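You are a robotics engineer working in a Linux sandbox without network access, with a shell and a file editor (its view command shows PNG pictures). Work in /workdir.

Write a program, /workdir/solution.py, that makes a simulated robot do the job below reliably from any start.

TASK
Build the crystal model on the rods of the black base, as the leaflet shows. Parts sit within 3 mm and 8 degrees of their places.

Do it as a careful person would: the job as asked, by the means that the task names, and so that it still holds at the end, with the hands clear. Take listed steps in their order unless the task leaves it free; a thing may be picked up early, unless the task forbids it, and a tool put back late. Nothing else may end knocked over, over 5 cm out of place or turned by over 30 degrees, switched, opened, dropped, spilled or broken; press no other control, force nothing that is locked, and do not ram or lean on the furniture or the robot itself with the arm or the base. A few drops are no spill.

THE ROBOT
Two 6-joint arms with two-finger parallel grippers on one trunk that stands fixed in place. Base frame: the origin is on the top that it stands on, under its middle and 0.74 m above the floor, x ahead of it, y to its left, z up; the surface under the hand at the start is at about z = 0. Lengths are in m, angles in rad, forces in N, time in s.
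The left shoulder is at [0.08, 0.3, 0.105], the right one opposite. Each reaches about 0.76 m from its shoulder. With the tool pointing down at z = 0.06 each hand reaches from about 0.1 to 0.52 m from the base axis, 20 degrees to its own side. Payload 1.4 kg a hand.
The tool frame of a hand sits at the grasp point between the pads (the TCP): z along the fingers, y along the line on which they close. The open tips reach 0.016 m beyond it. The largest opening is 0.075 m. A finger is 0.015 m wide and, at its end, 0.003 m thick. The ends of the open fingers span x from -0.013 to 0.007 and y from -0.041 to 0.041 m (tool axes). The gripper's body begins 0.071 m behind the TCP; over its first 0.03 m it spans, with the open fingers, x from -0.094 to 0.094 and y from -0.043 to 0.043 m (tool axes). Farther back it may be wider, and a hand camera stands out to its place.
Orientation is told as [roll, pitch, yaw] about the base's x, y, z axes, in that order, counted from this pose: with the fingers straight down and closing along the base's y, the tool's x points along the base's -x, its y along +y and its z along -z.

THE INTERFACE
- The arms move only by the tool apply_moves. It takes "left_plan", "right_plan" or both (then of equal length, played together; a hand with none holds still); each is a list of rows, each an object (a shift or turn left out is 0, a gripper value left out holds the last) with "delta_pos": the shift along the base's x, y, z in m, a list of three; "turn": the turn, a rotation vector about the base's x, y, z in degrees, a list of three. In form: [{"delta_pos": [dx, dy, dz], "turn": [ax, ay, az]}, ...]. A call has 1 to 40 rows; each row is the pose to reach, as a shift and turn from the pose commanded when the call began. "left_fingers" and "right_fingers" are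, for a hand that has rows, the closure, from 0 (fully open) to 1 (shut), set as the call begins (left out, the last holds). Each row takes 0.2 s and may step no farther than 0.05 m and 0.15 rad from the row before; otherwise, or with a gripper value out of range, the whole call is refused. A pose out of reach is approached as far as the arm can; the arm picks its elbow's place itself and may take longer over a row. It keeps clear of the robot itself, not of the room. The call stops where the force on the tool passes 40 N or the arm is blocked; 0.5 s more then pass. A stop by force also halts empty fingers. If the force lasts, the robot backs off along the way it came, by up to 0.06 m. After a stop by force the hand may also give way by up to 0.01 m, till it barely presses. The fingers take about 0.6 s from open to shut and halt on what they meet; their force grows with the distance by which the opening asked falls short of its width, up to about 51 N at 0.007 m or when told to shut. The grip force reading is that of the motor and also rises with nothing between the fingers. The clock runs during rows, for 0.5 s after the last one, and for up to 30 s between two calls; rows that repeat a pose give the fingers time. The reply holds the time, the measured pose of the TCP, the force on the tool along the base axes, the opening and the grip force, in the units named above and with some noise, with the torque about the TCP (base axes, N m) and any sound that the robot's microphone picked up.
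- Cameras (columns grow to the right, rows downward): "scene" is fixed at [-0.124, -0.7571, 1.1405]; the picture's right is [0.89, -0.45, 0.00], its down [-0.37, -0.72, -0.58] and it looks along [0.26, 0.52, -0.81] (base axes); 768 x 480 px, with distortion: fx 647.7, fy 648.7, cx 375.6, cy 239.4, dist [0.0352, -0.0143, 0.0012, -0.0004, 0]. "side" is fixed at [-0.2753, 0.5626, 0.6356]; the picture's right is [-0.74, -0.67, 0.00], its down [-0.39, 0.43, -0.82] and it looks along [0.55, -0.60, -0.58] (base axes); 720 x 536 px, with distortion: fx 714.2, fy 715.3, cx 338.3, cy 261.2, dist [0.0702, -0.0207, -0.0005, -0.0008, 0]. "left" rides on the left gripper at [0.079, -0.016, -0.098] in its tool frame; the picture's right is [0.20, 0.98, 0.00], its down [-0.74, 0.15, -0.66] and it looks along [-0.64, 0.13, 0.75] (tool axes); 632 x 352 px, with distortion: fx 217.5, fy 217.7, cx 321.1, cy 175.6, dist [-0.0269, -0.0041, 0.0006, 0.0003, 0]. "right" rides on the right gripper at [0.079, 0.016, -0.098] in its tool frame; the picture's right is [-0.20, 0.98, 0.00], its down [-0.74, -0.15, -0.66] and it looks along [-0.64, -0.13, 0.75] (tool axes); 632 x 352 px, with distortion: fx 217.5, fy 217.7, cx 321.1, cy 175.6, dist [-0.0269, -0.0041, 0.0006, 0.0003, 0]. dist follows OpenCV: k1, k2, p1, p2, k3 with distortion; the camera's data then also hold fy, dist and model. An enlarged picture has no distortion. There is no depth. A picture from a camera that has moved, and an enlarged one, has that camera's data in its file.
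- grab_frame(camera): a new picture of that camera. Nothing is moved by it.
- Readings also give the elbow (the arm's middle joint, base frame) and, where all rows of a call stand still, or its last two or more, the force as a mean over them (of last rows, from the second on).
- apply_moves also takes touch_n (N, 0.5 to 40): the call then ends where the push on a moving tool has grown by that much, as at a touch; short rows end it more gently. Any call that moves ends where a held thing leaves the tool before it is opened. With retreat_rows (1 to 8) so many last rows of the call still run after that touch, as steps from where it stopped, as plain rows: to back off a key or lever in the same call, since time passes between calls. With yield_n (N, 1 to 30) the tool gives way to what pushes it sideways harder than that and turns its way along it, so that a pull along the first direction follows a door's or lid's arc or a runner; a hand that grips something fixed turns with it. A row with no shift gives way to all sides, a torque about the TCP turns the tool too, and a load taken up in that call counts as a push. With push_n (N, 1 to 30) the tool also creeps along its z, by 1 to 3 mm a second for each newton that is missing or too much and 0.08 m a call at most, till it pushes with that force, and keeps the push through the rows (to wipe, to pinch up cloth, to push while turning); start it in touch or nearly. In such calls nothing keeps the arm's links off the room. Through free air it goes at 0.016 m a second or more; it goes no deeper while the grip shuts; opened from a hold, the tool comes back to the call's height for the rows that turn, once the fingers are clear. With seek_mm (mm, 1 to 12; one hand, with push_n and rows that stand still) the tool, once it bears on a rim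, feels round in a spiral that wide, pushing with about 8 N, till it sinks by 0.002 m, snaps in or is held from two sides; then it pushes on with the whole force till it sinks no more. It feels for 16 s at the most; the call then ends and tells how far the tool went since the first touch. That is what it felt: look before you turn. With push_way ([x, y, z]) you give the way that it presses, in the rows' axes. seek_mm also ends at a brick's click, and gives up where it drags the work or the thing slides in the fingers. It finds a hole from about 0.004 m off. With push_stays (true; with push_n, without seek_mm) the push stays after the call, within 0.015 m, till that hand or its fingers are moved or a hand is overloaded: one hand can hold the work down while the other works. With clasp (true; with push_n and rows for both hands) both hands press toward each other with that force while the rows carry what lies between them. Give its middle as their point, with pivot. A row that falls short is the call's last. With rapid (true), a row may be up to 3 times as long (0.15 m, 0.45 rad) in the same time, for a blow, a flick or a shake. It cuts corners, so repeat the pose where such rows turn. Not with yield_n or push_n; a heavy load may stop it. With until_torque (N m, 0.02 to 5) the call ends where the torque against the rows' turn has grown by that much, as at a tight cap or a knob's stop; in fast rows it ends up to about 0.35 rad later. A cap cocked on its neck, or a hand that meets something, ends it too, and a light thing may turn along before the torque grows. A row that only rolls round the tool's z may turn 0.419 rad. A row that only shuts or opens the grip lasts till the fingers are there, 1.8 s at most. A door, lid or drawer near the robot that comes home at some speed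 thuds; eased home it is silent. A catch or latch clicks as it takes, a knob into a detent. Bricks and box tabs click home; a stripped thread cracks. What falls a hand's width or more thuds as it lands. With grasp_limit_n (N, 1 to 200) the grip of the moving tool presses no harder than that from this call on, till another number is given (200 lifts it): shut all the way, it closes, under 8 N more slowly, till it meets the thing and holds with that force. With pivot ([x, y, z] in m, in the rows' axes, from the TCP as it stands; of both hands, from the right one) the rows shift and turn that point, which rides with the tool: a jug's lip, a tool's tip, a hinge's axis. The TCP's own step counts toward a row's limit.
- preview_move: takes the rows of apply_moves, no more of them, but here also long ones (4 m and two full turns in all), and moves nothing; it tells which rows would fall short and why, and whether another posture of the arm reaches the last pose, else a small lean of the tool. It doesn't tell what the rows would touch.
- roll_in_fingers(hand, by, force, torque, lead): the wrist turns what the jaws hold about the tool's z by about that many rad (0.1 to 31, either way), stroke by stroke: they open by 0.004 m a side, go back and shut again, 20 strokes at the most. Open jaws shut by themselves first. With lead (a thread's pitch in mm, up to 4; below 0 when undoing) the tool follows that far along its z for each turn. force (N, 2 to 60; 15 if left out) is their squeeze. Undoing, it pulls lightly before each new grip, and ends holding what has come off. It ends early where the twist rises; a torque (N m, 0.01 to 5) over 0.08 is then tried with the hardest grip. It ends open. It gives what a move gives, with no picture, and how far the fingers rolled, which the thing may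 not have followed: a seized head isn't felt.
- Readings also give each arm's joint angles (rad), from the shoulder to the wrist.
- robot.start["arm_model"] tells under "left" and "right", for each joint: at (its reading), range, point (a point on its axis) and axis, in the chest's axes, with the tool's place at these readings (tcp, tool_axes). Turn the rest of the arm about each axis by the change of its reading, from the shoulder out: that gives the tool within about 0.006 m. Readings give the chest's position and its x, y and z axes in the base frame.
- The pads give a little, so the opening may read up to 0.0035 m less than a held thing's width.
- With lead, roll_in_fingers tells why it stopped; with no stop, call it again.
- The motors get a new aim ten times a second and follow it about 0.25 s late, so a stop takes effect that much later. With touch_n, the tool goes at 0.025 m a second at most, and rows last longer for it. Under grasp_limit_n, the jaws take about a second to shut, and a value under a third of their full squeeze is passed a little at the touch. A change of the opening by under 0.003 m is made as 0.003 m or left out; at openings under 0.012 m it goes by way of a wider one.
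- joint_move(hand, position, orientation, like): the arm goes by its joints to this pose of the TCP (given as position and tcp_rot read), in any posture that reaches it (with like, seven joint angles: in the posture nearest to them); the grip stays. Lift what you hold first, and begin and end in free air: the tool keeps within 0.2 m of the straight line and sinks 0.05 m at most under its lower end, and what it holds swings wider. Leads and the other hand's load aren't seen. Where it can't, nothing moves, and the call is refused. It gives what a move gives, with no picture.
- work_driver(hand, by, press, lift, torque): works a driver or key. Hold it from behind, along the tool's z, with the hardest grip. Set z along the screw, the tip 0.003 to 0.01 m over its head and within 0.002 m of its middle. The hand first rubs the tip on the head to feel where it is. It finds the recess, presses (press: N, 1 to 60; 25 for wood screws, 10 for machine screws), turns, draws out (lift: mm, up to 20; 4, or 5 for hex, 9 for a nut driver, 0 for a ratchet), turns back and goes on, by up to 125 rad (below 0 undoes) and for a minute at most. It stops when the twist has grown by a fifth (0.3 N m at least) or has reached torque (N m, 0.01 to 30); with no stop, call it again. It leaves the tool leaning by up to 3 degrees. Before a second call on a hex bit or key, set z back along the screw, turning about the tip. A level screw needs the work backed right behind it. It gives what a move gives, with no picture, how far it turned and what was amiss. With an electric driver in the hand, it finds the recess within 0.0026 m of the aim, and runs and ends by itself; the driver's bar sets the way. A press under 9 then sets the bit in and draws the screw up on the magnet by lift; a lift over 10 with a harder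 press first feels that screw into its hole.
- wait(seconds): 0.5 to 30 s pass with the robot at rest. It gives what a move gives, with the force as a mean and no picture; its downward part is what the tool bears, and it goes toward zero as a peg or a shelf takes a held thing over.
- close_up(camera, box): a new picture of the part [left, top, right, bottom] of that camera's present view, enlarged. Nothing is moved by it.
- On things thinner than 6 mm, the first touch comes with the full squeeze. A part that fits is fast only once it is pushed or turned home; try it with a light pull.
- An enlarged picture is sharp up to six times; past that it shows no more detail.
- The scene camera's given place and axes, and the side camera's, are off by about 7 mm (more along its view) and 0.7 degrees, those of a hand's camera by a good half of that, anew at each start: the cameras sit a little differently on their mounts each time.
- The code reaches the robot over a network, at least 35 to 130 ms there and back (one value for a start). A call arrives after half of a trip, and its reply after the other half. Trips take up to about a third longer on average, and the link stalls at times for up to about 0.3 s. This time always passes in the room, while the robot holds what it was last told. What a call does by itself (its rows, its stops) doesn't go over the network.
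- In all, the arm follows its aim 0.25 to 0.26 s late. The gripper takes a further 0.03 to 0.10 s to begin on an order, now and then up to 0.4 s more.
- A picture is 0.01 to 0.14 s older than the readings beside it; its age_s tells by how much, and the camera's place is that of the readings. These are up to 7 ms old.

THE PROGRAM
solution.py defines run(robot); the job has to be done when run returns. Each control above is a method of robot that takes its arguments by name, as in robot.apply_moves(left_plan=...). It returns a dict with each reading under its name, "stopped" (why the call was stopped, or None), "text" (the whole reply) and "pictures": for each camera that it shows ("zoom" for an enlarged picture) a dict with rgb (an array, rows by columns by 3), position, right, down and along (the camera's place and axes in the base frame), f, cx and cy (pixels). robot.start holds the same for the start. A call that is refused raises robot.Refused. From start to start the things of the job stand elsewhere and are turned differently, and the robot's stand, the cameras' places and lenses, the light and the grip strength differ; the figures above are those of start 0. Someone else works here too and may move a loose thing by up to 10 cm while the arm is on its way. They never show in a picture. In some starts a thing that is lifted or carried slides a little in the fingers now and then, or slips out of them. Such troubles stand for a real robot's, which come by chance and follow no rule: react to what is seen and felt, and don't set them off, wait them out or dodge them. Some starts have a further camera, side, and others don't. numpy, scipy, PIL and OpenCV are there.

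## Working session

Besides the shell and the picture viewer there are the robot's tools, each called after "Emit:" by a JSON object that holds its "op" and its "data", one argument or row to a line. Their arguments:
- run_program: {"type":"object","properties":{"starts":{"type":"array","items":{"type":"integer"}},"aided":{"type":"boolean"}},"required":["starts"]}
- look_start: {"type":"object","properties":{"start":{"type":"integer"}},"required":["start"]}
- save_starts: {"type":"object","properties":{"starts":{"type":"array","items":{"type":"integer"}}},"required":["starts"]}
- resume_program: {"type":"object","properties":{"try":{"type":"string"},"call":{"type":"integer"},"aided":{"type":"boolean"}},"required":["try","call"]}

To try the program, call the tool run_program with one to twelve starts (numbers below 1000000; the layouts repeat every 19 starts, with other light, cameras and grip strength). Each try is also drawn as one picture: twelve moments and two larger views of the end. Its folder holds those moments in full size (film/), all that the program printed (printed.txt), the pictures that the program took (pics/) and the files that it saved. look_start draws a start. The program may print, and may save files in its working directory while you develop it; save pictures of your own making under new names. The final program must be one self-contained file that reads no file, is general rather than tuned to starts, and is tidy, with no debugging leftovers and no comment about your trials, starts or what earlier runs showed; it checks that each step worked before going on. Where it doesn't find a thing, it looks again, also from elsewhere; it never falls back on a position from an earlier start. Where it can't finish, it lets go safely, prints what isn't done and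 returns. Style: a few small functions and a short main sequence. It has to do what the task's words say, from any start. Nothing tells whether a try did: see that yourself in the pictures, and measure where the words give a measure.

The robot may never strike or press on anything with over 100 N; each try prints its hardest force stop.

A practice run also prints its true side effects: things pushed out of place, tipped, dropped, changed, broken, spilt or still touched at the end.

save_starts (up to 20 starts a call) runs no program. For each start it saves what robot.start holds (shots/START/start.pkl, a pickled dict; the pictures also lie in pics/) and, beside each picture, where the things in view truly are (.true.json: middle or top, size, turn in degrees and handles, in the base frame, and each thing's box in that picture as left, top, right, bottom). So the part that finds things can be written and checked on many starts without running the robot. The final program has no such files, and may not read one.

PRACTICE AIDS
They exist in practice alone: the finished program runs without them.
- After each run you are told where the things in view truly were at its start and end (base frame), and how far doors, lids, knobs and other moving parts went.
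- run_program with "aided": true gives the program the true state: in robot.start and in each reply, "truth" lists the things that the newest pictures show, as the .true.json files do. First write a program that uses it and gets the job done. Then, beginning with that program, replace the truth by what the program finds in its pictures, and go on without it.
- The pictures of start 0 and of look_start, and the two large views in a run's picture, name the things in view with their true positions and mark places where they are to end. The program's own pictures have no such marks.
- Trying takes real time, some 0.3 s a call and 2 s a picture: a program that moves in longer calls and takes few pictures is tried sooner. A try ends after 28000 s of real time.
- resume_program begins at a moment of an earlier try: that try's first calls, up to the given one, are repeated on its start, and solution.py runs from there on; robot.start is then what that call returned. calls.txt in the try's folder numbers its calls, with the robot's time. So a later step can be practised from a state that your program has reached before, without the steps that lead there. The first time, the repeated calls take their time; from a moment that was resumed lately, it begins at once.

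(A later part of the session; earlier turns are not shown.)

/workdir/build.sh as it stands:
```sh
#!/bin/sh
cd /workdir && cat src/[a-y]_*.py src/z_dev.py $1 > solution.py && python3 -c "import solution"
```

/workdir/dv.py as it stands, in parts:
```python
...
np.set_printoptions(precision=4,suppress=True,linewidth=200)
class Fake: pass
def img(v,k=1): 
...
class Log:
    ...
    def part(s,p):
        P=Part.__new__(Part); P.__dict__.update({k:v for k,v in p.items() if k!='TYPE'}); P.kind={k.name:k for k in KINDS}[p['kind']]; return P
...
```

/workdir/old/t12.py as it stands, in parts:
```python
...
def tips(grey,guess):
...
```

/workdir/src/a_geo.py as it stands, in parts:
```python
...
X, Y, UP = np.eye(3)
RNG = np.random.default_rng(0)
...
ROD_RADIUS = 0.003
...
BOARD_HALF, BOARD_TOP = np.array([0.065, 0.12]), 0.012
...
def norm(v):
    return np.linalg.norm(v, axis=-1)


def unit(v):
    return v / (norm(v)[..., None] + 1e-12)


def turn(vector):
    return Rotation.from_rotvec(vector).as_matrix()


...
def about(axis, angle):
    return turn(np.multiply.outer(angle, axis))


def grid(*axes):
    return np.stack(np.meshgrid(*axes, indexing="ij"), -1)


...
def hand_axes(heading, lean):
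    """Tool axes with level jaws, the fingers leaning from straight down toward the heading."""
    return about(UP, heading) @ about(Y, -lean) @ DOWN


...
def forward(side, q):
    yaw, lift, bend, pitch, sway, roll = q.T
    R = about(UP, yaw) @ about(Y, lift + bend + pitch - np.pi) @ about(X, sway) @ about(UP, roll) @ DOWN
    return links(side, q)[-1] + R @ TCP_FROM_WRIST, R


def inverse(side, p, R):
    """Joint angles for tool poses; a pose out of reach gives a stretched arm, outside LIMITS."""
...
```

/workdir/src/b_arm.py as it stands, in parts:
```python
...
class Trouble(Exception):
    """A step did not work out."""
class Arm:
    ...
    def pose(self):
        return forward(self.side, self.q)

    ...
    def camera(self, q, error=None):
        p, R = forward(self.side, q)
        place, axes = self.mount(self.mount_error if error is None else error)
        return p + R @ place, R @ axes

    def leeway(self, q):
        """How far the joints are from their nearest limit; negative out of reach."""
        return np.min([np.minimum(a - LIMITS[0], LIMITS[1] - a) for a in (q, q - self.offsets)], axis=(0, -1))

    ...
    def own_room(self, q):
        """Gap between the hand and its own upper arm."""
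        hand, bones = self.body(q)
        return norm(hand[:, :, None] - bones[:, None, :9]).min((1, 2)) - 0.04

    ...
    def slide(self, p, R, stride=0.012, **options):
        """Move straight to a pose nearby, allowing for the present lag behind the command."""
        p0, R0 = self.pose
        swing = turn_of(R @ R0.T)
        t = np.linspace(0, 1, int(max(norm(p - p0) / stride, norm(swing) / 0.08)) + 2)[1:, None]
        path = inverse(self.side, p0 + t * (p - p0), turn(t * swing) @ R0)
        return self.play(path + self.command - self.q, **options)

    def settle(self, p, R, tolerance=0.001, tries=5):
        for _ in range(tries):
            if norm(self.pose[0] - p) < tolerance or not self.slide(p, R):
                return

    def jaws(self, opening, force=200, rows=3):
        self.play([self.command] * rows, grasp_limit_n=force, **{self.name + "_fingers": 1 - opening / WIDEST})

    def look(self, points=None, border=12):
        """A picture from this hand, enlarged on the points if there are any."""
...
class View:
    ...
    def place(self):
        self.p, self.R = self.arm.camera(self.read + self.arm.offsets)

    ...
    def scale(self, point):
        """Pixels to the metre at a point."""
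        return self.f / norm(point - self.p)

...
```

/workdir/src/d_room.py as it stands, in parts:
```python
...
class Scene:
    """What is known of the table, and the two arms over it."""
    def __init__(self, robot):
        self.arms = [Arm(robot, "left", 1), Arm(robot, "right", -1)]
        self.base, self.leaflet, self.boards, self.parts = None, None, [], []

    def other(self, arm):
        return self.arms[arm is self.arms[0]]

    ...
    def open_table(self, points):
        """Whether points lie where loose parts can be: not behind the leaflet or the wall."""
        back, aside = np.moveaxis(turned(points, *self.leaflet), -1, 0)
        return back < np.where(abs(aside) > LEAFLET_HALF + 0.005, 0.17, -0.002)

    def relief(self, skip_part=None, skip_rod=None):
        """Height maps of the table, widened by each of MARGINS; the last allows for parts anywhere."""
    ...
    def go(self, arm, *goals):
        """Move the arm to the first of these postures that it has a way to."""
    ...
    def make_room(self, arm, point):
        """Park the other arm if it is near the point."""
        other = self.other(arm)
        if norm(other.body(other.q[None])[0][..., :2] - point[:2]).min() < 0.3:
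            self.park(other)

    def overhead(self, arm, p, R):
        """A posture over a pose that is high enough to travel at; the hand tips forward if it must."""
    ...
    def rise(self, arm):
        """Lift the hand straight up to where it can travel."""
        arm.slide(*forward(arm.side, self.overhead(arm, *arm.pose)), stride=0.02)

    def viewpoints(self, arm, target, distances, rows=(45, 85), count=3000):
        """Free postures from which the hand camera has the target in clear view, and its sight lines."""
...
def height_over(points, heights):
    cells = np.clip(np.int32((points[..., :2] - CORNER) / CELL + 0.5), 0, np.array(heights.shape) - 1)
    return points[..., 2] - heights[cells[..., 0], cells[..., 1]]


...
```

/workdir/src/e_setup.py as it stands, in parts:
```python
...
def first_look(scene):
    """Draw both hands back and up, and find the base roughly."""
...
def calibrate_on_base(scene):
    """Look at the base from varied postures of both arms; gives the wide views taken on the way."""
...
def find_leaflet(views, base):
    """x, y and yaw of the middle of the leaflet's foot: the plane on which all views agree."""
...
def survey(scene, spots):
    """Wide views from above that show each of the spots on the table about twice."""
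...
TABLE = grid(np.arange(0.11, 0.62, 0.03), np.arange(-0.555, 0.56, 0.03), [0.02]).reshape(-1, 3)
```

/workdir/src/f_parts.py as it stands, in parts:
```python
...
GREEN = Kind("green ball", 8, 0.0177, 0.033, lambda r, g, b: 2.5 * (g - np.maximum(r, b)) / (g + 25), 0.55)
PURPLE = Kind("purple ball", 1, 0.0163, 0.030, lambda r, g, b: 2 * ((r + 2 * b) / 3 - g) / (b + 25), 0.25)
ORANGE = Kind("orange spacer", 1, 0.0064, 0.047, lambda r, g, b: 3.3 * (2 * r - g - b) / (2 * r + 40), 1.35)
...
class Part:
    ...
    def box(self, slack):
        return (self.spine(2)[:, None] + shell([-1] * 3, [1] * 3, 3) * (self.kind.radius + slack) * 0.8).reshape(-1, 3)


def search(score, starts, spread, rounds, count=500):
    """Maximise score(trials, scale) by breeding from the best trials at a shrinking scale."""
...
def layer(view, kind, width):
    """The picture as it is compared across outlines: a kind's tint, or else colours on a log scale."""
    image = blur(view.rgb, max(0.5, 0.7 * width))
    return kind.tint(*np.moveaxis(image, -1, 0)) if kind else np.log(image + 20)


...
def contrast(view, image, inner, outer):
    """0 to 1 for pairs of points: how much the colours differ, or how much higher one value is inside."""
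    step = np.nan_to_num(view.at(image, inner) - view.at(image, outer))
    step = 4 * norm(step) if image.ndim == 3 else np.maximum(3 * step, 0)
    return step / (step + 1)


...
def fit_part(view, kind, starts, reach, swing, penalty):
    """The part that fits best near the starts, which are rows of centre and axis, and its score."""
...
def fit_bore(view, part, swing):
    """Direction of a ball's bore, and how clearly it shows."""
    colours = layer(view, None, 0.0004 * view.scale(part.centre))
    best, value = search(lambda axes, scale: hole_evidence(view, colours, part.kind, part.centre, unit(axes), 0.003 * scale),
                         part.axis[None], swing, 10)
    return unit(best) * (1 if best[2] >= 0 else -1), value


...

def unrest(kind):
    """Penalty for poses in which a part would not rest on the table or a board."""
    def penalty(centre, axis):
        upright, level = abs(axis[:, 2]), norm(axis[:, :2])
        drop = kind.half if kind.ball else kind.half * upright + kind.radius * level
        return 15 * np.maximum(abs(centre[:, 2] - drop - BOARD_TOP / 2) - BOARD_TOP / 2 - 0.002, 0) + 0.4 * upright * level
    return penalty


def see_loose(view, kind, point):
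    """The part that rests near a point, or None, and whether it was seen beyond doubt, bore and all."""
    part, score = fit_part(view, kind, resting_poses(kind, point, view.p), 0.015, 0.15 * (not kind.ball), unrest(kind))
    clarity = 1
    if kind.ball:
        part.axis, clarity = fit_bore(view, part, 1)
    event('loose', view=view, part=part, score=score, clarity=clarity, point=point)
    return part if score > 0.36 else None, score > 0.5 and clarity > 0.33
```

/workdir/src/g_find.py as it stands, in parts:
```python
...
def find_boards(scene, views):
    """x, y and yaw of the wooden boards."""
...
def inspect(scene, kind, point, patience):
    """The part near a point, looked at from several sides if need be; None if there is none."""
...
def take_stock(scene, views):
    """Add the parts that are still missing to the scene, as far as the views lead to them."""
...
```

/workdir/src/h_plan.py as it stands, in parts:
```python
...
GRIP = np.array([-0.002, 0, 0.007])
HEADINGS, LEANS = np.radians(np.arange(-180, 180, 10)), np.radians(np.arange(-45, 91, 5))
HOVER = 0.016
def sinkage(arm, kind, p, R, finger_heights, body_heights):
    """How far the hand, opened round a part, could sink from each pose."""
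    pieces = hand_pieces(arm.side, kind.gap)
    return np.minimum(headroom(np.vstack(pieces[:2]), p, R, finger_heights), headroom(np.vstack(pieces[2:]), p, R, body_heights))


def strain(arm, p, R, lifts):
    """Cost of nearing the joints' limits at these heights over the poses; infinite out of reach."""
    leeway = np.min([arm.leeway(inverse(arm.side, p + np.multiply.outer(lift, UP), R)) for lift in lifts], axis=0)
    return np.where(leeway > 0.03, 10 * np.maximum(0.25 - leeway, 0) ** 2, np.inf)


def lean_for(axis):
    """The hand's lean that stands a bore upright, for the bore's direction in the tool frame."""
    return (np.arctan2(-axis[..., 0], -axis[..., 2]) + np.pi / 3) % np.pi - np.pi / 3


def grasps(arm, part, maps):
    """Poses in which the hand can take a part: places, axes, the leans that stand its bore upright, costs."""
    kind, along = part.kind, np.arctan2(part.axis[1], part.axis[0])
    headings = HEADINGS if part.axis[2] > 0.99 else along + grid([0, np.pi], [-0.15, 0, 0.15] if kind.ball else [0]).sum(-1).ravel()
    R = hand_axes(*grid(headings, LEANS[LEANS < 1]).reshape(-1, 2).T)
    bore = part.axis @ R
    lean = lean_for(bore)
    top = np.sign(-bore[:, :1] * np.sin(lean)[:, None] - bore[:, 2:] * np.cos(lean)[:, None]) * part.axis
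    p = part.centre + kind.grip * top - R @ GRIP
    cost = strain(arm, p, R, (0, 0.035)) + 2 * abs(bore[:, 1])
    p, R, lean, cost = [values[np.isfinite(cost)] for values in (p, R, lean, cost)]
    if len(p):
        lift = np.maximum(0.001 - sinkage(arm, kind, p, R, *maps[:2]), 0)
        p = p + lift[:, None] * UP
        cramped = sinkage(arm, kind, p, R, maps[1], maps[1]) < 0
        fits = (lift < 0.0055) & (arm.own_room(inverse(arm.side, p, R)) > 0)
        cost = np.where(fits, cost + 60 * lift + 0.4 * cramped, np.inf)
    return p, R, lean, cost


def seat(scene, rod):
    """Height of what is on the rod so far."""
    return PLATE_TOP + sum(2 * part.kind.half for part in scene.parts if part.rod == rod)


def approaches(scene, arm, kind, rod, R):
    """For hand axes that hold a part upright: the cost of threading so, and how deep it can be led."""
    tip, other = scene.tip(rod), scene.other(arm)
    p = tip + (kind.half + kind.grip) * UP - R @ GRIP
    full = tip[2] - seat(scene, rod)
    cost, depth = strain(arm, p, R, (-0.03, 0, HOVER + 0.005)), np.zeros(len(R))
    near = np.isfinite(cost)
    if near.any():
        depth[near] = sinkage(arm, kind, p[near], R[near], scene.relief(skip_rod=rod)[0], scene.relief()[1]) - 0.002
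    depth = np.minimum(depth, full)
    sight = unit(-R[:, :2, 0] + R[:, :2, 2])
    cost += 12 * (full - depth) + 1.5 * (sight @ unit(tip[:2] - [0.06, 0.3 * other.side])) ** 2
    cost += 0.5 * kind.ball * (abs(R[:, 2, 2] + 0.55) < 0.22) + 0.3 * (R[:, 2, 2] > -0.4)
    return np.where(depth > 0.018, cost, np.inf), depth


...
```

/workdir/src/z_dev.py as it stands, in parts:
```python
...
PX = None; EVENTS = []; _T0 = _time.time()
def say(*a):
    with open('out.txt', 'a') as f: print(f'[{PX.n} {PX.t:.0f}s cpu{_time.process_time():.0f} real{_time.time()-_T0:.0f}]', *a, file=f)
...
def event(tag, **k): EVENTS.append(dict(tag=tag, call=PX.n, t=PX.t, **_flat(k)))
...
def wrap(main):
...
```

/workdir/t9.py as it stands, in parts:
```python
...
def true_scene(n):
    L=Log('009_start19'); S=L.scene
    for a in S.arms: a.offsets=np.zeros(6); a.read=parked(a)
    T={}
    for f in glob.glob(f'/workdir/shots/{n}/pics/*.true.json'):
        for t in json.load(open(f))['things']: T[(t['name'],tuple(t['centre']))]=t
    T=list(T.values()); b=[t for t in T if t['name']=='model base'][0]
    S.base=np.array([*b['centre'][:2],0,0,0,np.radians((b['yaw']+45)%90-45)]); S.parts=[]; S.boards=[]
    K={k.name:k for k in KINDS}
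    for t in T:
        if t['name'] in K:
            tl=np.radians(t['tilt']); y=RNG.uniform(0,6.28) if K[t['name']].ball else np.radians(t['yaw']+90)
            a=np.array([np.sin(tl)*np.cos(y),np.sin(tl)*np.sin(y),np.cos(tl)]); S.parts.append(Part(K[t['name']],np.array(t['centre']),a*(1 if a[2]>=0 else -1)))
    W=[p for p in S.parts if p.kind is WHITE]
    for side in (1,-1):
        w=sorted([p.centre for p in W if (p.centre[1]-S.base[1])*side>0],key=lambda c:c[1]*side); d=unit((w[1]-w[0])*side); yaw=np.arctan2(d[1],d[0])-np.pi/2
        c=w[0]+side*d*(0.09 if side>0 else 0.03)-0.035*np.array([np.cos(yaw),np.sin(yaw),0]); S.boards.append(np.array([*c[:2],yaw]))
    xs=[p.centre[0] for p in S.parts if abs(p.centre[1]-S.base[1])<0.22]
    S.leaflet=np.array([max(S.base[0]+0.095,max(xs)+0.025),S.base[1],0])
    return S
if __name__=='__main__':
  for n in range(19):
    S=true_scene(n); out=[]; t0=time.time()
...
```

```bash
cd /workdir && python3 - <<'E'
s=open('src/h_plan.py').read()
a=s.index('def grasps'); b=s.index('def seat')
s=s[:a]+'''def grasps(arm, part, maps, any_heading=False):
    """Poses in which the hand can take a part: places, axes, the leans that stand its bore upright, costs."""
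    kind, along = part.kind, np.arctan2(part.axis[1], part.axis[0])
    upright = part.axis[2] > 0.99
    headings = along + grid([0, np.pi], [-0.15, 0, 0.15] if kind.ball else [0]).sum(-1).ravel()
    heading, lean, shift = grid(HEADINGS if upright or any_heading and kind.ball else headings, LEANS[LEANS < 0.9],
                                [0] if upright or kind.ball else [0, 0.005, 0.01, 0.02]).reshape(-1, 3).T
    R = hand_axes(heading, lean)
    bore = part.axis @ R
    lean = lean_for(bore)
    top = np.sign(-bore[:, 0] * np.sin(lean) - bore[:, 2] * np.cos(lean))
    p = part.centre + np.outer(top * (kind.grip - shift), part.axis) - R @ GRIP
    cost = strain(arm, p, R, (0, 0.035)) + 2 * abs(bore[:, 1]) + 20 * shift
    p, R, lean, cost = [values[np.isfinite(cost)] for values in (p, R, lean, cost)]
    if len(p):
        lift = np.maximum(0.001 - sinkage(arm, kind, p, R, *maps[:2]), 0)
        p = p + lift[:, None] * UP
        cramped = sinkage(arm, kind, p, R, maps[1], maps[1]) < 0
        fits = (lift < 0.0055) & (arm.own_room(inverse(arm.side, p, R)) > 0)
        cost = np.where(fits, cost + 60 * lift + 0.4 * cramped, np.inf)
    return [values[np.isfinite(cost)] for values in (p, R, lean, cost)]


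'''+s[b:]
a=s.index('def approaches')
s=s[:a]+'''def approaches(scene, arm, kind, rod, R, mouth):
    """For hand axes that hold a part upright, its lower mouth so far from the TCP: cost, and depth it can be led to."""
    tip, lean = scene.tip(rod), np.arctan2(R[:, 2, 0], R[:, 2, 2]) % (2 * np.pi) - np.pi
    p, full = tip - mouth, tip[2] - seat(scene, rod)
    cost, depth = strain(arm, p, R, (-0.03, 0, HOVER + 0.005)), np.zeros(len(R))
    near = np.isfinite(cost) & (lean > -0.01)
    if near.any():
        depth[near] = sinkage(arm, kind, p[near], R[near], scene.relief(skip_rod=rod)[0], scene.relief()[1]) - 0.002
    depth = np.minimum(depth, full)
    crosswise = unit(R[:, :2, 2] - R[:, :2, 0]) @ unit(tip[:2] - [0.06, -0.3 * arm.side])
    bore_hidden = kind.ball & (lean > 0.55) & (lean < 1.25)
    cost += 10 * (full - depth) + 1.5 * crosswise ** 2 + 0.8 * (lean - 0.4) ** 2 + 0.4 * bore_hidden
    return np.where(depth > 0.018, cost, np.inf), depth


def lean_costs(scene, arm, kind, rod):
    """The cost of threading at each of LEANS, with the best heading for it."""
    R = hand_axes(*grid(HEADINGS, LEANS).reshape(-1, 2).T)
    cost, _ = approaches(scene, arm, kind, rod, R, R @ GRIP - (kind.half + kind.grip) * UP)
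    return np.minimum(cost.reshape(len(HEADINGS), -1).min(0), 99)


def best_grasp(part, maps, tables):
    """Cost, arm and hand pose of the best way to take a part straight to the rod; tables are lean_costs by arm."""
    options = [(np.inf, None, None, None)]
    for arm, table in tables.items():
        p, R, lean, cost = grasps(arm, part, maps)
        cost = cost + np.interp(lean, LEANS, table, 99, 99)
        options += [(cost[k] + 0.5 * part.failures, arm, p[k], R[k]) for k in np.argsort(cost)[:1] if cost[k] < 5]
    return min(options, key=lambda option: option[0])


def best_relay(scene, part, maps, tables, count=3000):
    """Cost, arm and two hand poses that set a part down where it can be taken better, its bore more upright."""
    kind, options = part.kind, [(np.inf, None, None, None)]
    ring = 0.03 * about(UP, np.arange(12) * np.pi / 6)[:, 0]
    spots = TABLE[scene.open_table(TABLE) & (abs(TABLE[:, 1]) < 0.5)] * [1, 1, 0]
    spots = spots[height_over(spots[:, None] + np.vstack([ring, [0, 0, 0]]), maps[1]).min(1) == 0]
    for arm in scene.arms:
        p, R, lean, cost = grasps(arm, part, maps, any_heading=True)
        if not len(p):
            continue
        k = RNG.integers(len(p), size=count)
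        p, R, lean, cost = p[k], R[k], lean[k], cost[k]
        same = np.arctan2(R[:, 2, 0], R[:, 2, 2]) % (2 * np.pi) - np.pi
        lean = np.where(kind.ball & (RNG.random(count) < 0.7), np.clip(lean, *RNG.uniform([-0.6, 0.4], [0, 0.8], (count, 2)).T), same)
        S = hand_axes(RNG.choice(HEADINGS, count), lean)
        axis, offset = [(S @ (v[..., None, :] @ R).swapaxes(1, 2))[..., 0] for v in (part.axis, p - part.centre)]
        centre = spots[RNG.integers(len(spots), size=count)] + np.outer(rest_height(kind, axis), UP)
        cost = cost + strain(arm, centre + offset, S, (0, 0.035)) + 2 * kind.ball * np.arccos(np.clip(abs(axis[:, 2]), 0, 1))
        k = np.flatnonzero(np.isfinite(cost))
        k = k[sinkage(arm, kind, (centre + offset)[k], S[k], *maps[:2]) > -0.001]
        k = k[arm.own_room(inverse(arm.side, (centre + offset)[k], S[k])) > 0]
        for k in k[np.argsort(cost[k] + RNG.exponential(0.3, len(k)))[:25]]:
            after = best_grasp(Part(kind, centre[k], axis[k] * np.sign(axis[k, 2] + 1e-9)), maps, tables)[0]
            options.append((cost[k] + min(after, 8) + 0.5 * part.failures, arm, (p[k], R[k]), (centre[k] + offset[k], S[k])))
    return min(options, key=lambda option: option[0])
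'''
open('src/h_plan.py','w').write(s)
s=open('src/f_parts.py').read()
a=s.index('def unrest'); b=s.index('def see_loose')
s=s[:a]+'''def rest_height(kind, axis):
    """Height of a part's centre over what it rests on."""
    return abs(axis[:, 2]) * kind.half + norm(axis[:, :2]) * kind.radius if not kind.ball else np.full(len(axis), kind.half)


def unrest(kind):
    """Penalty for poses in which a part would not rest on the table or a board."""
    def penalty(centre, axis):
        off_floor = abs(centre[:, 2] - rest_height(kind, axis) - BOARD_TOP / 2) - BOARD_TOP / 2
        return 15 * np.maximum(off_floor - 0.002, 0) + 0.4 * abs(axis[:, 2]) * norm(axis[:, :2])
    return penalty


'''+s[b:]
open('src/f_parts.py','w').write(s)
s=open('t9.py').read()
s=s.replace("np.radians(t['yaw']+90)","np.radians(t['yaw']+90)")
a=s.index("            tabs=")
s=s[:a]+'''            for att in range(4):
                tabs={a:lean_costs(S,a,kind,rod) for a in S.arms}
                opts=[(best_grasp(p,S.relief(skip_part=p),tabs),p) for p in S.parts if p.kind is kind and p.rod is None]
                (c,arm,p,R),P=min(opts,key=lambda o:o[0][0])
                if arm: out.append(f'{kind.name[0]}{arm.name[0].upper()}{c:.1f}/{np.degrees(lean_for(P.axis@R)):.0f}'); break
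                t1=time.time(); c,arm,g,h=best_relay(S,P,S.relief(skip_part=P),tabs)
                if not arm: out.append(f'[{kind.name[0]} STUCK {P.centre[:2].round(2)}]'); break
                t=np.degrees(np.arccos(P.axis[2])); P.centre=h[0]+h[1]@g[1].T@(P.centre-g[0]); P.axis=h[1]@g[1].T@P.axis; P.axis*=np.sign(P.axis[2]+1e-9)
                out.append(f'[relay {c:.1f} t{t:.0f}>{np.degrees(np.arccos(min(1,P.axis[2]))):.0f} {P.centre.round(3)} {time.time()-t1:.0f}s]')
            P.centre=np.r_[S.tip(rod)[:2],seat(S,rod)+kind.half]; P.axis=UP; P.rod=rod
    print(n,' '.join(out).replace('np.int64',''),f'{time.time()-t0:.0f}s')
'''
s=s.replace("for n in range(19):","for n in map(int,sys.argv[1:]):")
open('t9.py','w').write(s)
E
python3 t9.py 0 1 2 4 5 6 > /tmp/a.txt & python3 t9.py 7 8 10 12 15 17 18; wait; cat /tmp/a.txt
```

```text
7 oR0.0/25 [relay 0.9 t83>21 [ 0.41  -0.465  0.015] 1s] pR0.0/21 gR0.4/20 gL0.4/30 gR0.4/30 gR0.4/30 wR0.0/25 wR0.0/25 wR0.0/30 wL0.0/25 gR0.0/25 gR0.0/25 gR0.4/35 [relay 0.0 t0>0 [0.11  0.165 0.016] 2s] gR0.0/25 18s
8 oL0.1/30 pR0.0/25 gL0.6/30 gR0.4/30 gL0.4/30 gR0.4/30 wL0.1/40 wR0.0/35 wR0.0/30 wL0.0/35 gL0.2/30 gR0.0/30 gR0.6/54 gR0.9/77 13s
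10 oL0.0/25 [relay 1.2 t83>11 [ 0.17  -0.495  0.015] 2s] pR0.0/24 gL0.4/20 gR0.4/30 gL0.4/30 gL0.4/30 wL0.0/25 wR0.0/30 wL0.0/25 wR0.0/25 gR0.5/40 gR0.0/25 gL0.6/53 [relay 3.1 t83>50 [0.29  0.345 0.016] 1s] gL0.1/30 15s
12 oL0.0/25 [relay 0.8 t89>24 [ 0.2   -0.435  0.015] 1s] pR0.0/24 gR0.4/30 gL0.4/30 gL0.4/30 gL0.4/30 wR0.0/25 wL0.0/25 wL0.0/25 wR0.0/30 gL0.0/25 gL0.0/25 gR0.0/25 gR0.0/25 14s
15 oL0.0/25 pL0.0/25 gL0.4/30 gR0.4/30 gL0.4/30 gR0.4/30 wL0.0/30 wR0.0/35 wL0.0/25 wR0.0/30 gL0.0/30 gR0.0/30 gL0.2/29 gR0.0/25 12s
17 oL0.5/40 pR0.0/25 gL0.4/30 gR0.4/30 gL0.4/30 gR0.4/30 wL0.0/25 wR0.0/30 wL0.0/25 wR0.0/25 gR0.0/30 gR0.0/25 gR0.0/25 gL0.6/48 13s
18 oL0.0/25 pL0.0/25 gR0.4/30 gL0.4/30 gR0.4/30 gL0.4/30 wR0.0/25 wR0.0/30 wL0.0/30 wL0.0/25 gR0.0/25 gL0.0/25 gL0.0/25 gR0.0/29 12s
0 oL0.0/25 pR0.0/25 gR0.4/30 gL0.4/30 gR0.4/30 gR0.4/30 wR0.0/25 wL0.0/25 wR0.0/25 wR0.0/25 gR0.0/25 gL0.0/25 gR0.0/25 gR0.9/48 13s
1 oL3.0/80 pR0.0/28 gL0.4/30 gR0.4/30 gL0.4/30 gL0.4/30 wL0.0/35 wR0.0/35 wL0.0/25 wR0.0/25 gL0.0/30 gR0.0/30 gL0.7/48 [relay 0.2 t69>2 [ 0.32  -0.405  0.016] 1s] gR0.0/27 13s
2 oL0.0/25 pL0.0/25 gL0.4/30 gR0.4/30 gL0.4/30 gR0.4/30 wL0.0/25 wR0.0/25 wL0.0/25 wR0.0/25 gL0.0/25 gR0.0/25 gR0.0/25 gR1.0/29 12s
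4 oL0.0/25 [relay 0.9 t54>3 [ 0.17  -0.435  0.015] 1s] pR0.0/27 gR0.4/30 gL0.4/20 gR0.4/30 gL0.4/30 wL0.0/25 wL0.0/25 wL0.0/25 wL0.0/30 gL0.0/25 gL0.0/25 gR0.4/25 gL0.5/29 15s
5 oL0.0/25 pR0.0/25 gL0.4/30 gR0.4/30 gL0.4/30 gR0.4/30 wL0.0/30 wR0.0/30 wL0.0/25 wR0.0/25 gL0.0/25 gR0.0/25 gR0.0/25 [relay 2.5 t83>27 [0.29  0.465 0.016] 1s] gL0.0/27 14s
6 oL0.0/25 pR0.3/30 gL0.5/20 gL0.4/30 gL0.4/30 gL0.4/30 wL0.1/25 wL0.0/25 wL0.0/25 wL0.0/30 gL0.0/25 gL0.0/25 gL0.0/25 gR1.3/76 13s
```

```bash
cd /workdir && sed -i 's/(abs(TABLE\[:, 1\]) < 0.5)\]/(abs(TABLE[:, 1]) < 0.48) \& (TABLE[:, 0] > 0.19)]/' src/h_plan.py && cat > src/i_hand.py <<'E'


# ---------------------------------------------------------------- taking and setting down

SQUEEZE = 25


def carried(arm):
    """The held part, placed in the room."""
    p, R = arm.pose
    return Part(arm.held.kind, p + R @ arm.held.centre, R @ arm.held.axis)


def holds(arm, kind):
    return abs(arm.opening - 2 * kind.radius + 0.0015) < 0.0045


def pick(scene, arm, part, p, R):
    """Take a part with the hand in this pose, corrected by a last look from just above it."""
    kind = part.kind
    scene.make_room(arm, p)
    arm.jaws(kind.gap, rows=1)
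    scene.go(arm, scene.overhead(arm, p, R))
    arm.slide(p + 0.036 * UP, R, stride=0.02)
    seen, sure = see_loose(arm.look(part.box(0.014)), kind, part.centre)
    say('pick', kind.name, arm.name, 'at', part.centre, 'seen', seen and (seen.centre - part.centre) * 1000, sure, 'lean', np.degrees(np.arccos(-R[2, 2])).round())
    if not seen or norm(seen.centre - part.centre) > 0.012 or sure and abs(seen.axis @ part.axis) < 0.97:
        scene.parts.remove(part)
        scene.lost.append(part.centre)
        raise Trouble(f"the {kind.name} is no longer as it was")
    shift = (seen.centre - part.centre) * [1, 1, 0.6]
    p, part.centre = p + shift, part.centre + shift
    arm.settle(p + 0.012 * UP, R, 0.002, 3)
    arm.settle(p, R, 0.001, 4)
    arm.jaws(0, SQUEEZE, rows=5)
    say('gripped', arm.opening, (arm.pose[0] - p) * 1000)
    scene.parts.remove(part)
    p, R = arm.pose
    arm.held = Part(kind, (part.centre - p) @ R * [1, 0, 1], part.axis @ R * np.sign(lean_axis(part.axis @ R)))
    for lift in (0.005, 0.01, 0.016) if not kind.ball else ():
        arm.slide(p + lift * UP, R)
    arm.slide(p + 0.035 * UP, R)
    scene.rise(arm)
    if not holds(arm, kind):
        raise Trouble(f"the {kind.name} is not in the fingers")


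def lean_axis(axis):
    lean = lean_for(axis)
    return -axis[0] * np.sin(lean) - axis[2] * np.cos(lean)


def sink(arm, p, R, step, touch_below):
    """Lower the hand straight down to p in short steps; False if it meets something under that height."""
    pressed = 0
    for _ in range(int((arm.pose[0][2] - p[2]) / step) + 8):
        height = arm.pose[0][2]
        if height < p[2] + 0.0007:
            break
        asked = min(step, height - p[2] + 0.001)
        if not arm.slide(np.r_[p[:2], height - asked], R):
            raise Trouble("the hand was stopped")
        pressed = max(0, pressed + 0.85 * asked - height + arm.pose[0][2]) * (arm.pose[0][2] < touch_below)
        say('   sink', (arm.pose[0] - p) * 1000, 'pressed', round(pressed * 1000, 1), 'lag', (arm.pose[0] - forward(arm.side, arm.command + arm.offsets)[0]) * 1000, PX.last[arm.name + '_ft_force'])
        if pressed > 0.005:
            return False
    return True


def let_go(scene, arm):
    """Open the fingers and lift the hand clear."""
    kind, arm.held = arm.held.kind, None
    arm.jaws(kind.gap, rows=2)
    p, R = arm.pose
    arm.slide(p + 0.02 * UP, R)
    scene.rise(arm)


def set_down(scene, arm, p, R):
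    """Put the held part on the table and see how it has come to rest."""
    scene.make_room(arm, p)
    scene.go(arm, scene.overhead(arm, p, R))
    arm.settle(p + 0.012 * UP, R, 0.003)
    sink(arm, p - 0.003 * UP, R, 0.003, p[2] + 0.006)
    part = carried(arm)
    let_go(scene, arm)
    seen = inspect(scene, part.kind, part.centre, 2)
    say('set down', part.centre, part.axis, seen and (seen.centre, seen.axis))
    if seen:
        scene.parts.append(seen)
    else:
        scene.lost.append(part.centre)


# ---------------------------------------------------------------- threading

def fit_tip(view, guess):
    """Where the tip of an upright rod shows near the guess, and how clearly."""
    sight = unit(guess - view.p)
    side = unit(np.cross(sight, UP))
    angle, (hand, drop) = np.linspace(0.3, np.pi - 0.3, 10)[:, None], grid([-1, 1], np.linspace(0.001, 0.023, 12)).reshape(-1, 2).T[..., None]
    normals = np.vstack([np.cos(angle) * side + np.sin(angle) * np.cross(side, sight), hand * side])
    shape = ROD_RADIUS * (normals - UP) - np.vstack([0 * angle, drop]) * UP

    def score(tips, scale):
        width = max(0.0012 * scale, 0.0003, 0.8 / view.scale(guess))
        colours, points = layer(view, None, width * view.scale(guess)), tips[:, None] + shape
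        found = contrast(view, colours, points - width * normals, points + width * normals)
        return found.mean(-1) - 6 * norm(tips - guess) - 30 * abs((tips - guess) @ sight)

    return search(score, guess[None], 0.005, 10)


def gauge(scene, arm, tip):
    """Measure the held part against the rod from both hands' cameras; gives the tip's place for this arm."""
    part, rows, gaps, planes, bores = carried(arm), [], [], [], []
    for eye in arm, scene.other(arm):
        view = eye.look(np.vstack([part.box(0.008), Part(PURPLE, tip - 0.015 * UP).box(0.004)]))
        rod, rod_score = fit_tip(view, tip)
        sight = unit(part.centre - view.p)
        seen, score = fit_part(view, part.kind, np.r_[part.centre, part.axis][None], 0.008, 0.12 * (not part.kind.ball),
                               lambda c, a: 8 * abs((c - part.centre) @ sight) + 0.2 * abs((a - part.axis) @ sight))
        bore = fit_bore(view, seen, 0.2) if part.kind.ball else (UP, 0)
        event('gauge', view=view, tip=tip, part=part, rod=rod, seen=seen, scores=(rod_score, score, bore[1]), bore=bore[0], eye=eye.name, arm=arm)
        say('   view', eye.name, 'rod', (rod - tip) * 1000, 'part', (seen.centre - part.centre) * 1000, np.round([rod_score, score, bore[1]], 2))
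        if rod_score < 0.2 or score < 0.25:
            raise Trouble("the rod or the part is not in sight")
        sight = unit(seen.centre - view.p)
        side = unit(np.cross(sight, UP))
        rows += [10 * side, np.cross(side, sight)]
        gaps += [row @ (seen.centre - rod) for row in rows[-2:]]
        planes.append(np.cross(seen.axis, sight))
        bores.append(bore)
        if eye is arm:
            centre = seen.centre - sight * (sight @ (seen.centre - part.centre))
    axis, clarity = max(bores, key=lambda b: b[1]) if part.kind.ball else (unit(np.cross(*planes)), 1)
    p, R = arm.pose
    arm.held.centre = (centre - p) @ R
    if clarity > 0.3:
        arm.held.axis = axis @ R * np.sign(axis[2])
    return centre - np.linalg.lstsq(np.array(rows), np.array(gaps), rcond=None)[0]


def aligned(arm, R, mouth):
    """The hand pose near the axes R that has the held part upright with its lower mouth at this point."""
    axis = R @ arm.held.axis
    R = turn(unit(np.cross(axis, UP)) * np.arccos(min(axis[2], 1))) @ R
    return mouth + arm.held.kind.half * UP - R @ arm.held.centre, R


def post_watcher(scene, arm, rod):
    """Bring the other hand's camera to where it sees the rod's tip from the side, across this hand's view."""
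    watcher, target = scene.other(arm), scene.tip(rod) + 0.01 * UP
    q, sights = scene.viewpoints(watcher, target, (0.19, 0.33), rows=(50, 115), count=8000)
    level, own = unit(sights * [1, 1, 0]), unit((target - arm.camera(arm.q)[0]) * [1, 1, 0])
    others = np.array([scene.tip(k) for k in range(5) if k != rod]) - target
    in_line = np.maximum(1 - abs(np.cross(level, UP) @ others.T).min(1) / 0.022, 0)
    cost = 3 * (level @ own) ** 2 + 3 * abs(sights[:, 2] + 0.35) + 2 * in_line + 3 * norm(watcher.camera(q)[0] - target)
    scene.go(watcher, *q[np.argsort(cost + 0.1 * norm(q - watcher.q))[:10]])
    sight = unit(target - watcher.camera(watcher.q)[0])
    say('watcher', len(q), 'elev', np.degrees(np.arcsin(-sight[2])).round(), 'cos', round(unit(sight * [1, 1, 0]) @ own, 2), 'dist', norm(watcher.camera(watcher.q)[0] - target).round(3))


def thread(scene, arm, rod):
    """Lead the held part down over the rod and leave it there."""
    kind, tip = arm.held.kind, scene.tip(rod)
    poses = [aligned(arm, R, tip) for R in hand_axes(HEADINGS, np.full(len(HEADINGS), lean_for(arm.held.axis)))]
    p, R = map(np.array, zip(*poses))
    cost, depth = approaches(scene, arm, kind, rod, R, tip - p)
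    if not np.isfinite(cost.min()):
        raise Trouble(f"the {kind.name} cannot be threaded as it is held")
    R, depth = R[cost.argmin()], depth[cost.argmin()]
    say('thread', kind.name, rod, 'cost', cost.min().round(2), 'heading', np.degrees(HEADINGS[cost.argmin()]).round(), 'depth', depth.round(3), 'of', (tip[2] - seat(scene, rod)).round(3))
    scene.make_room(arm, tip)
    scene.go(arm, scene.overhead(arm, *aligned(arm, R, tip + HOVER * UP)))
    arm.slide(*aligned(arm, R, tip + (HOVER + 0.004) * UP), stride=0.02)
    post_watcher(scene, arm, rod)
    for attempt in range(4):
        for _ in range(5):
            arm.settle(*aligned(arm, R, tip + HOVER * UP), 0.0012, 4)
            before, axis = tip - carried(arm).centre, arm.held.axis
            tip = gauge(scene, arm, tip)
            change, tilt = tip - carried(arm).centre - before, norm(arm.held.axis - axis)
            say('gauge', 'change', change * 1000, 'tilt', np.degrees(tilt).round(1), 'tip', (tip - scene.tip(rod)) * 1000, 'held', arm.held.centre * 1000)
            if norm(change[:2]) < 0.001 and abs(change[2]) < 0.003 and tilt < 0.04:
                break
        p, R = aligned(arm, R, tip)
        sink(arm, p + 0.003 * UP, R, 0.004, 0)
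        for _ in range(6):
            if norm((arm.pose[0] - p)[:2]) > 0.0005:
                arm.slide(np.r_[p[:2], arm.pose[0][2]], R)
        if sink(arm, p - 0.012 * UP, R, 0.002, p[2] + 0.003) or arm.pose[0][2] < p[2] - 0.009:
            break
        say('MISSED', (arm.pose[0] - p) * 1000)
        event('miss', views=[a.look(carried(arm).box(0.02)) for a in (arm, scene.other(arm))])
        arm.slide(p + HOVER * UP, R)
    else:
        raise Trouble(f"the {kind.name} would not go on the rod")
    went = sink(arm, p - depth * UP, R, 0.006, p[2])
    say('lowered', went, (arm.pose[0] - p) * 1000)
    event('low', views=[a.look(carried(arm).box(0.03)) for a in (arm, scene.other(arm))])
    part = Part(kind, np.r_[scene.tip(rod)[:2], seat(scene, rod) + kind.half])
    part.rod = rod
    scene.parts.append(part)
    let_go(scene, arm)
    event('done', part=part, views=[a.look(part.box(0.03)) for a in (arm, scene.other(arm))], scene=scene)
E
cat > src/j_main.py <<'E'


# ---------------------------------------------------------------- the job

def restock(scene, kind):
    """Look for parts that have gone astray, and all over the table if none of this kind is at hand."""
    if scene.lost:
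        near = norm(TABLE[:, None, :2] - np.array(scene.lost)[:, :2]).min(1) < 0.13
        scene.lost = []
        take_stock(scene, survey(scene, TABLE[near]))
    if not loose(scene, kind):
        take_stock(scene, survey(scene, TABLE))
    if not loose(scene, kind):
        raise Trouble(f"no {kind.name} was found")


def loose(scene, kind):
    return [part for part in scene.parts if part.kind is kind and part.rod is None]


def add_part(scene, kind, rod):
    """Take the handiest part of a kind to the rod, or else set one down where it is handier."""
    restock(scene, kind)
    tables = {arm: lean_costs(scene, arm, kind, rod) for arm in scene.arms}
    maps = {part: scene.relief(skip_part=part) for part in loose(scene, kind)}
    part, (_, arm, *grasp) = min(((part, best_grasp(part, maps[part], tables)) for part in maps), key=lambda o: o[1][0])
    if arm:
        pick(scene, arm, part, *grasp)
        return thread(scene, arm, rod)
    part, (_, arm, grasp, place) = min(((part, best_relay(scene, part, maps[part], tables)) for part in maps), key=lambda o: o[1][0])
    if not arm:
        raise Trouble(f"no {kind.name} can be taken")
    say('relay', part.centre, part.axis, place[0])
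    pick(scene, arm, part, *grasp)
    set_down(scene, arm, *place)


def get_ready(scene):
    scene.base = first_look(scene)
    scene.leaflet = scene.base[:3] + 0.05 * X
    views = calibrate_on_base(scene)
    say('base', scene.base, *[(np.degrees(a.offsets).round(1), (a.mount_error*1000).round(1)) for a in scene.arms])
    scene.leaflet = find_leaflet(views, scene.base)
    event('cal', scene=scene, views=views)
    more = survey(scene, TABLE)
    views += more
    scene.boards = find_boards(scene, views)
    event('survey', scene=scene, views=more)
    take_stock(scene, views)
    event('stock', scene=scene)
E
sed -i 's/        self.base, self.leaflet, self.boards, self.parts = None, None, \[\], \[\]/        self.base, self.leaflet, self.boards, self.parts, self.lost = None, None, [], [], []/' src/d_room.py
cat > x3.py <<'E'
def main(robot):
    scene = Scene(robot)
    get_ready(scene)
    corners = sorted(range(1, 5), key=lambda rod: -scene.tip(rod)[0])
    for kind, rods in (ORANGE, [0]), (PURPLE, [0]), (GREEN, corners[:2]):
        for rod in rods:
            count = len([p for p in scene.parts if p.rod == rod])
            for _ in range(3):
                if len([p for p in scene.parts if p.rod == rod]) == count: add_part(scene, kind, rod)
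run = wrap(main)
E
./build.sh x3.py && sed -i 's/^class Fake: pass/class Fake: pass\ndef say(*a): pass\ndef event(*a,**k): pass/' dv.py && python3 - <<'E'
from dv import *
from t9 import true_scene
S=true_scene(0); a=S.arms[0]; P=[p for p in S.parts if p.kind is ORANGE][0]
tabs={a:lean_costs(S,a,ORANGE,0) for a in S.arms}
c,arm,p,R=best_grasp(P,S.relief(skip_part=P),tabs); q=S.overhead(arm,p,R); print(p,forward(arm.side,q)[0],q,arm.leeway(q))
E
```

```text
[0.4022 0.3267 0.038 ] [0.4022 0.3267 0.1035] [ 0.1664  0.2662  1.5965  1.2752 -0.4363 -1.5619] 0.2247954433954109
```

Emit:
{"op": "run_program", "data": {
  "starts": [22,28,30,35],
  "aided": true
}}

```text
start 22: the program ran to its end; ended at 160 s after 90 calls; force stops 0; side effects: none; picture: runs/010_start22/film.png
truly, at the start (base frame, m): model base middle [0.414, 0.116, 0.067], turned -88.0 degrees; green ball middle [0.414, 0.301, 0.029], turned -17.0 degrees; green ball middle [0.342, 0.549, 0.017], turned -64.0 degrees; white spacer middle [0.46, 0.327, 0.04], turned -89.0 degrees; green ball middle [0.317, 0.363, 0.017], turned -5.0 degrees; green ball middle [0.525, 0.418, 0.017], turned -95.0 degrees; white spacer middle [0.459, 0.387, 0.04], turned -89.0 degrees; green ball middle [0.285, -0.206, 0.017], turned -176.0 degrees; green ball middle [0.286, 0.125, 0.017], turned 73.0 degrees; white spacer middle [0.487, -0.135, 0.04], turned -85.0 degrees; green ball middle [0.345, -0.272, 0.017], turned 168.0 degrees; green ball middle [0.412, -0.103, 0.029], turned -138.0 degrees; white spacer middle [0.481, -0.075, 0.04], turned -85.0 degrees; orange spacer middle [0.284, 0.458, 0.023], turned 0.0 degrees; purple ball middle [0.575, -0.169, 0.015], turned 23.0 degrees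; peg board middle [0.449, -0.109, 0.012], turned -85.0 degrees
truly, at the end (base frame, m): model base middle [0.398, 0.198, 0.067], turned -80.0 degrees; green ball middle [0.414, 0.301, 0.029], turned -17.0 degrees; green ball middle [0.342, 0.549, 0.017], turned -64.0 degrees; white spacer middle [0.46, 0.327, 0.04], turned -89.0 degrees; green ball middle [0.317, 0.363, 0.017], turned -5.0 degrees; green ball middle [0.525, 0.418, 0.017], turned -95.0 degrees; white spacer middle [0.459, 0.387, 0.04], turned -89.0 degrees; green ball middle [0.285, -0.206, 0.017], turned -176.0 degrees; green ball middle [0.286, 0.125, 0.017], turned 73.0 degrees; white spacer middle [0.487, -0.135, 0.04], turned -85.0 degrees; green ball middle [0.345, -0.272, 0.017], turned 168.0 degrees; green ball middle [0.412, -0.103, 0.029], turned -138.0 degrees; white spacer middle [0.481, -0.075, 0.04], turned -85.0 degrees; orange spacer middle [0.284, 0.458, 0.023], turned 0.0 degrees; purple ball middle [0.575, -0.169, 0.015], turned 23.0 degrees; peg board middle [0.449, -0.109, 0.012], turned -85.0 degrees
Traceback (most recent call last):
  File "solution.py", line 1296, in run
    try: main(PX)
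         ~~~~^^^^
  File "solution.py", line 1302, in main
    get_ready(scene)
    ~~~~~~~~~^^^^^^^
  File "solution.py", line 1244, in get_ready
    views = calibrate_on_base(scene)
  File "solution.py", line 566, in calibrate_on_base
    raise Trouble(f"the {arm.name} camera could not make out the base")
<run_path>.Trouble: the right camera could not make out the base

start 28: the program ran to its end; ended at 471 s after 396 calls; force stops 0; side effects: none; picture: runs/010_start28/film.png
truly, at the start (base frame, m): model base middle [0.378, -0.043, 0.067], turned -99.0 degrees; green ball middle [0.261, 0.133, 0.017], turned -83.0 degrees; green ball middle [0.185, 0.239, 0.017], turned 160.0 degrees; white spacer middle [0.39, 0.13, 0.04], turned -90.0 degrees; green ball middle [0.486, 0.27, 0.017], turned -8.0 degrees; green ball middle [0.455, 0.18, 0.017], turned 88.0 degrees; white spacer middle [0.39, 0.19, 0.04], turned -90.0 degrees; green ball middle [0.459, -0.3, 0.017], turned -19.0 degrees; green ball middle [0.448, -0.209, 0.017], turned -53.0 degrees; white spacer middle [0.383, -0.305, 0.04], turned -90.0 degrees; green ball middle [0.374, -0.435, 0.017], turned 55.0 degrees; green ball middle [0.333, -0.226, 0.029], turned -66.0 degrees; white spacer middle [0.383, -0.245, 0.04], turned -90.0 degrees; orange spacer middle [0.298, 0.252, 0.035], turned 116.0 degrees; purple ball middle [0.245, 0.049, 0.015], turned 98.0 degrees; peg board middle [0.348, -0.275, 0.012], turned -90.0 degrees
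truly, at the end (base frame, m): model base middle [0.378, -0.043, 0.067], turned -99.0 degrees; green ball middle [0.261, 0.133, 0.017], turned -83.0 degrees; green ball middle [0.185, 0.239, 0.017], turned 160.0 degrees; white spacer middle [0.39, 0.13, 0.04], turned -90.0 degrees; green ball middle [0.429, -0.006, 0.029], turned -39.0 degrees; green ball middle [0.455, 0.18, 0.017], turned 88.0 degrees; white spacer middle [0.39, 0.19, 0.04], turned -90.0 degrees; green ball middle [0.459, -0.3, 0.017], turned -19.0 degrees; green ball middle [0.415, -0.095, 0.029], turned -42.0 degrees; white spacer middle [0.383, -0.305, 0.04], turned -90.0 degrees; green ball middle [0.374, -0.435, 0.017], turned 55.0 degrees; green ball middle [0.333, -0.226, 0.029], turned -66.0 degrees; white spacer middle [0.383, -0.245, 0.04], turned -90.0 degrees; orange spacer middle [0.378, -0.043, 0.035], turned 86.0 degrees; purple ball middle [0.377, -0.044, 0.074], turned 137.0 degrees; leaflet middle [0.589, -0.025, 0.133], turned -90.0 degrees

start 30: the program ran to its end; ended at 431 s after 326 calls; force stops 0; side effects: none; picture: runs/010_start30/film.png
truly, at the start (base frame, m): model base middle [0.412, -0.032, 0.067], turned -85.0 degrees; green ball middle [0.385, 0.312, 0.029], turned -22.0 degrees; green ball middle [0.184, 0.13, 0.017], turned 47.0 degrees; white spacer middle [0.4, 0.106, 0.04], turned -92.0 degrees; green ball middle [0.355, 0.125, 0.029], turned -48.0 degrees; green ball middle [0.326, 0.383, 0.017], turned 174.0 degrees; white spacer middle [0.402, 0.166, 0.04], turned -92.0 degrees; green ball middle [0.367, -0.235, 0.029], turned 159.0 degrees; green ball middle [0.288, -0.241, 0.017], turned -139.0 degrees; white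 spacer middle [0.398, -0.318, 0.04], turned -98.0 degrees; green ball middle [0.287, -0.031, 0.017], turned -33.0 degrees; green ball middle [0.535, -0.304, 0.017], turned 114.0 degrees; white spacer middle [0.406, -0.259, 0.04], turned -98.0 degrees; orange spacer middle [0.508, 0.142, 0.023], turned 13.0 degrees; purple ball middle [0.439, -0.178, 0.027], turned -56.0 degrees; peg board middle [0.367, -0.284, 0.012], turned -98.0 degrees
truly, at the end (base frame, m): model base middle [0.412, -0.032, 0.067], turned -85.0 degrees; green ball middle [0.453, 0.017, 0.029], turned -14.0 degrees; green ball middle [0.184, 0.13, 0.017], turned 47.0 degrees; white spacer middle [0.4, 0.106, 0.04], turned -92.0 degrees; green ball middle [0.355, 0.125, 0.029], turned -48.0 degrees; green ball middle [0.326, 0.383, 0.017], turned 174.0 degrees; white spacer middle [0.402, 0.166, 0.04], turned -92.0 degrees; green ball middle [0.367, -0.235, 0.029], turned 159.0 degrees; green ball middle [0.288, -0.241, 0.017], turned -139.0 degrees; white spacer middle [0.398, -0.318, 0.04], turned -98.0 degrees; green ball middle [0.461, -0.073, 0.029], turned -96.0 degrees; green ball middle [0.535, -0.304, 0.017], turned 114.0 degrees; white spacer middle [0.406, -0.259, 0.04], turned -98.0 degrees; orange spacer middle [0.412, -0.032, 0.035], turned 39.0 degrees; purple ball middle [0.412, -0.032, 0.074], turned -36.0 degrees; leaflet middle [0.639, -0.023, 0.133], turned -89.0 degrees

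start 35: the program ran to its end; ended at 453 s after 319 calls; force stops 0; side effects: none; picture: runs/010_start35/film.png
truly, at the start (base frame, m): model base middle [0.291, 0.109, 0.067], turned 2.0 degrees; green ball middle [0.292, 0.499, 0.017], turned 27.0 degrees; green ball middle [0.299, 0.417, 0.017], turned 78.0 degrees; white spacer middle [0.472, 0.288, 0.04], turned -86.0 degrees; green ball middle [0.373, 0.55, 0.017], turned 153.0 degrees; green ball middle [0.445, 0.458, 0.029], turned -146.0 degrees; white spacer middle [0.468, 0.348, 0.04], turned -86.0 degrees; green ball middle [0.499, -0.202, 0.017], turned 41.0 degrees; green ball middle [0.316, -0.111, 0.017], turned 176.0 degrees; white spacer middle [0.44, -0.15, 0.04], turned -90.0 degrees; green ball middle [0.493, -0.002, 0.017], turned -69.0 degrees; green ball middle [0.395, -0.235, 0.029], turned -124.0 degrees; white spacer middle [0.44, -0.09, 0.04], turned -90.0 degrees; orange spacer middle [0.421, 0.312, 0.035], turned -136.0 degrees; purple ball middle [0.487, 0.191, 0.015], turned -158.0 degrees; peg board middle [0.431, 0.376, 0.012], turned -86.0 degrees
truly, at the end (base frame, m): model base middle [0.291, 0.109, 0.067], turned 2.0 degrees; green ball middle [0.292, 0.499, 0.017], turned 27.0 degrees; green ball middle [0.335, 0.156, 0.029], turned -72.0 degrees; white spacer middle [0.472, 0.288, 0.04], turned -86.0 degrees; green ball middle [0.373, 0.55, 0.017], turned 153.0 degrees; green ball middle [0.445, 0.458, 0.029], turned -146.0 degrees; white spacer middle [0.468, 0.348, 0.04], turned -86.0 degrees; green ball middle [0.499, -0.202, 0.017], turned 41.0 degrees; green ball middle [0.316, -0.111, 0.017], turned 176.0 degrees; white spacer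 middle [0.44, -0.15, 0.04], turned -90.0 degrees; green ball middle [0.493, -0.002, 0.017], turned -69.0 degrees; green ball middle [0.338, 0.066, 0.029], turned -15.0 degrees; white spacer middle [0.44, -0.09, 0.04], turned -90.0 degrees; orange spacer middle [0.291, 0.109, 0.035], turned -90.0 degrees; purple ball middle [0.292, 0.109, 0.074], turned -148.0 degrees; peg board middle [0.431, 0.376, 0.012], turned -86.0 degrees
```

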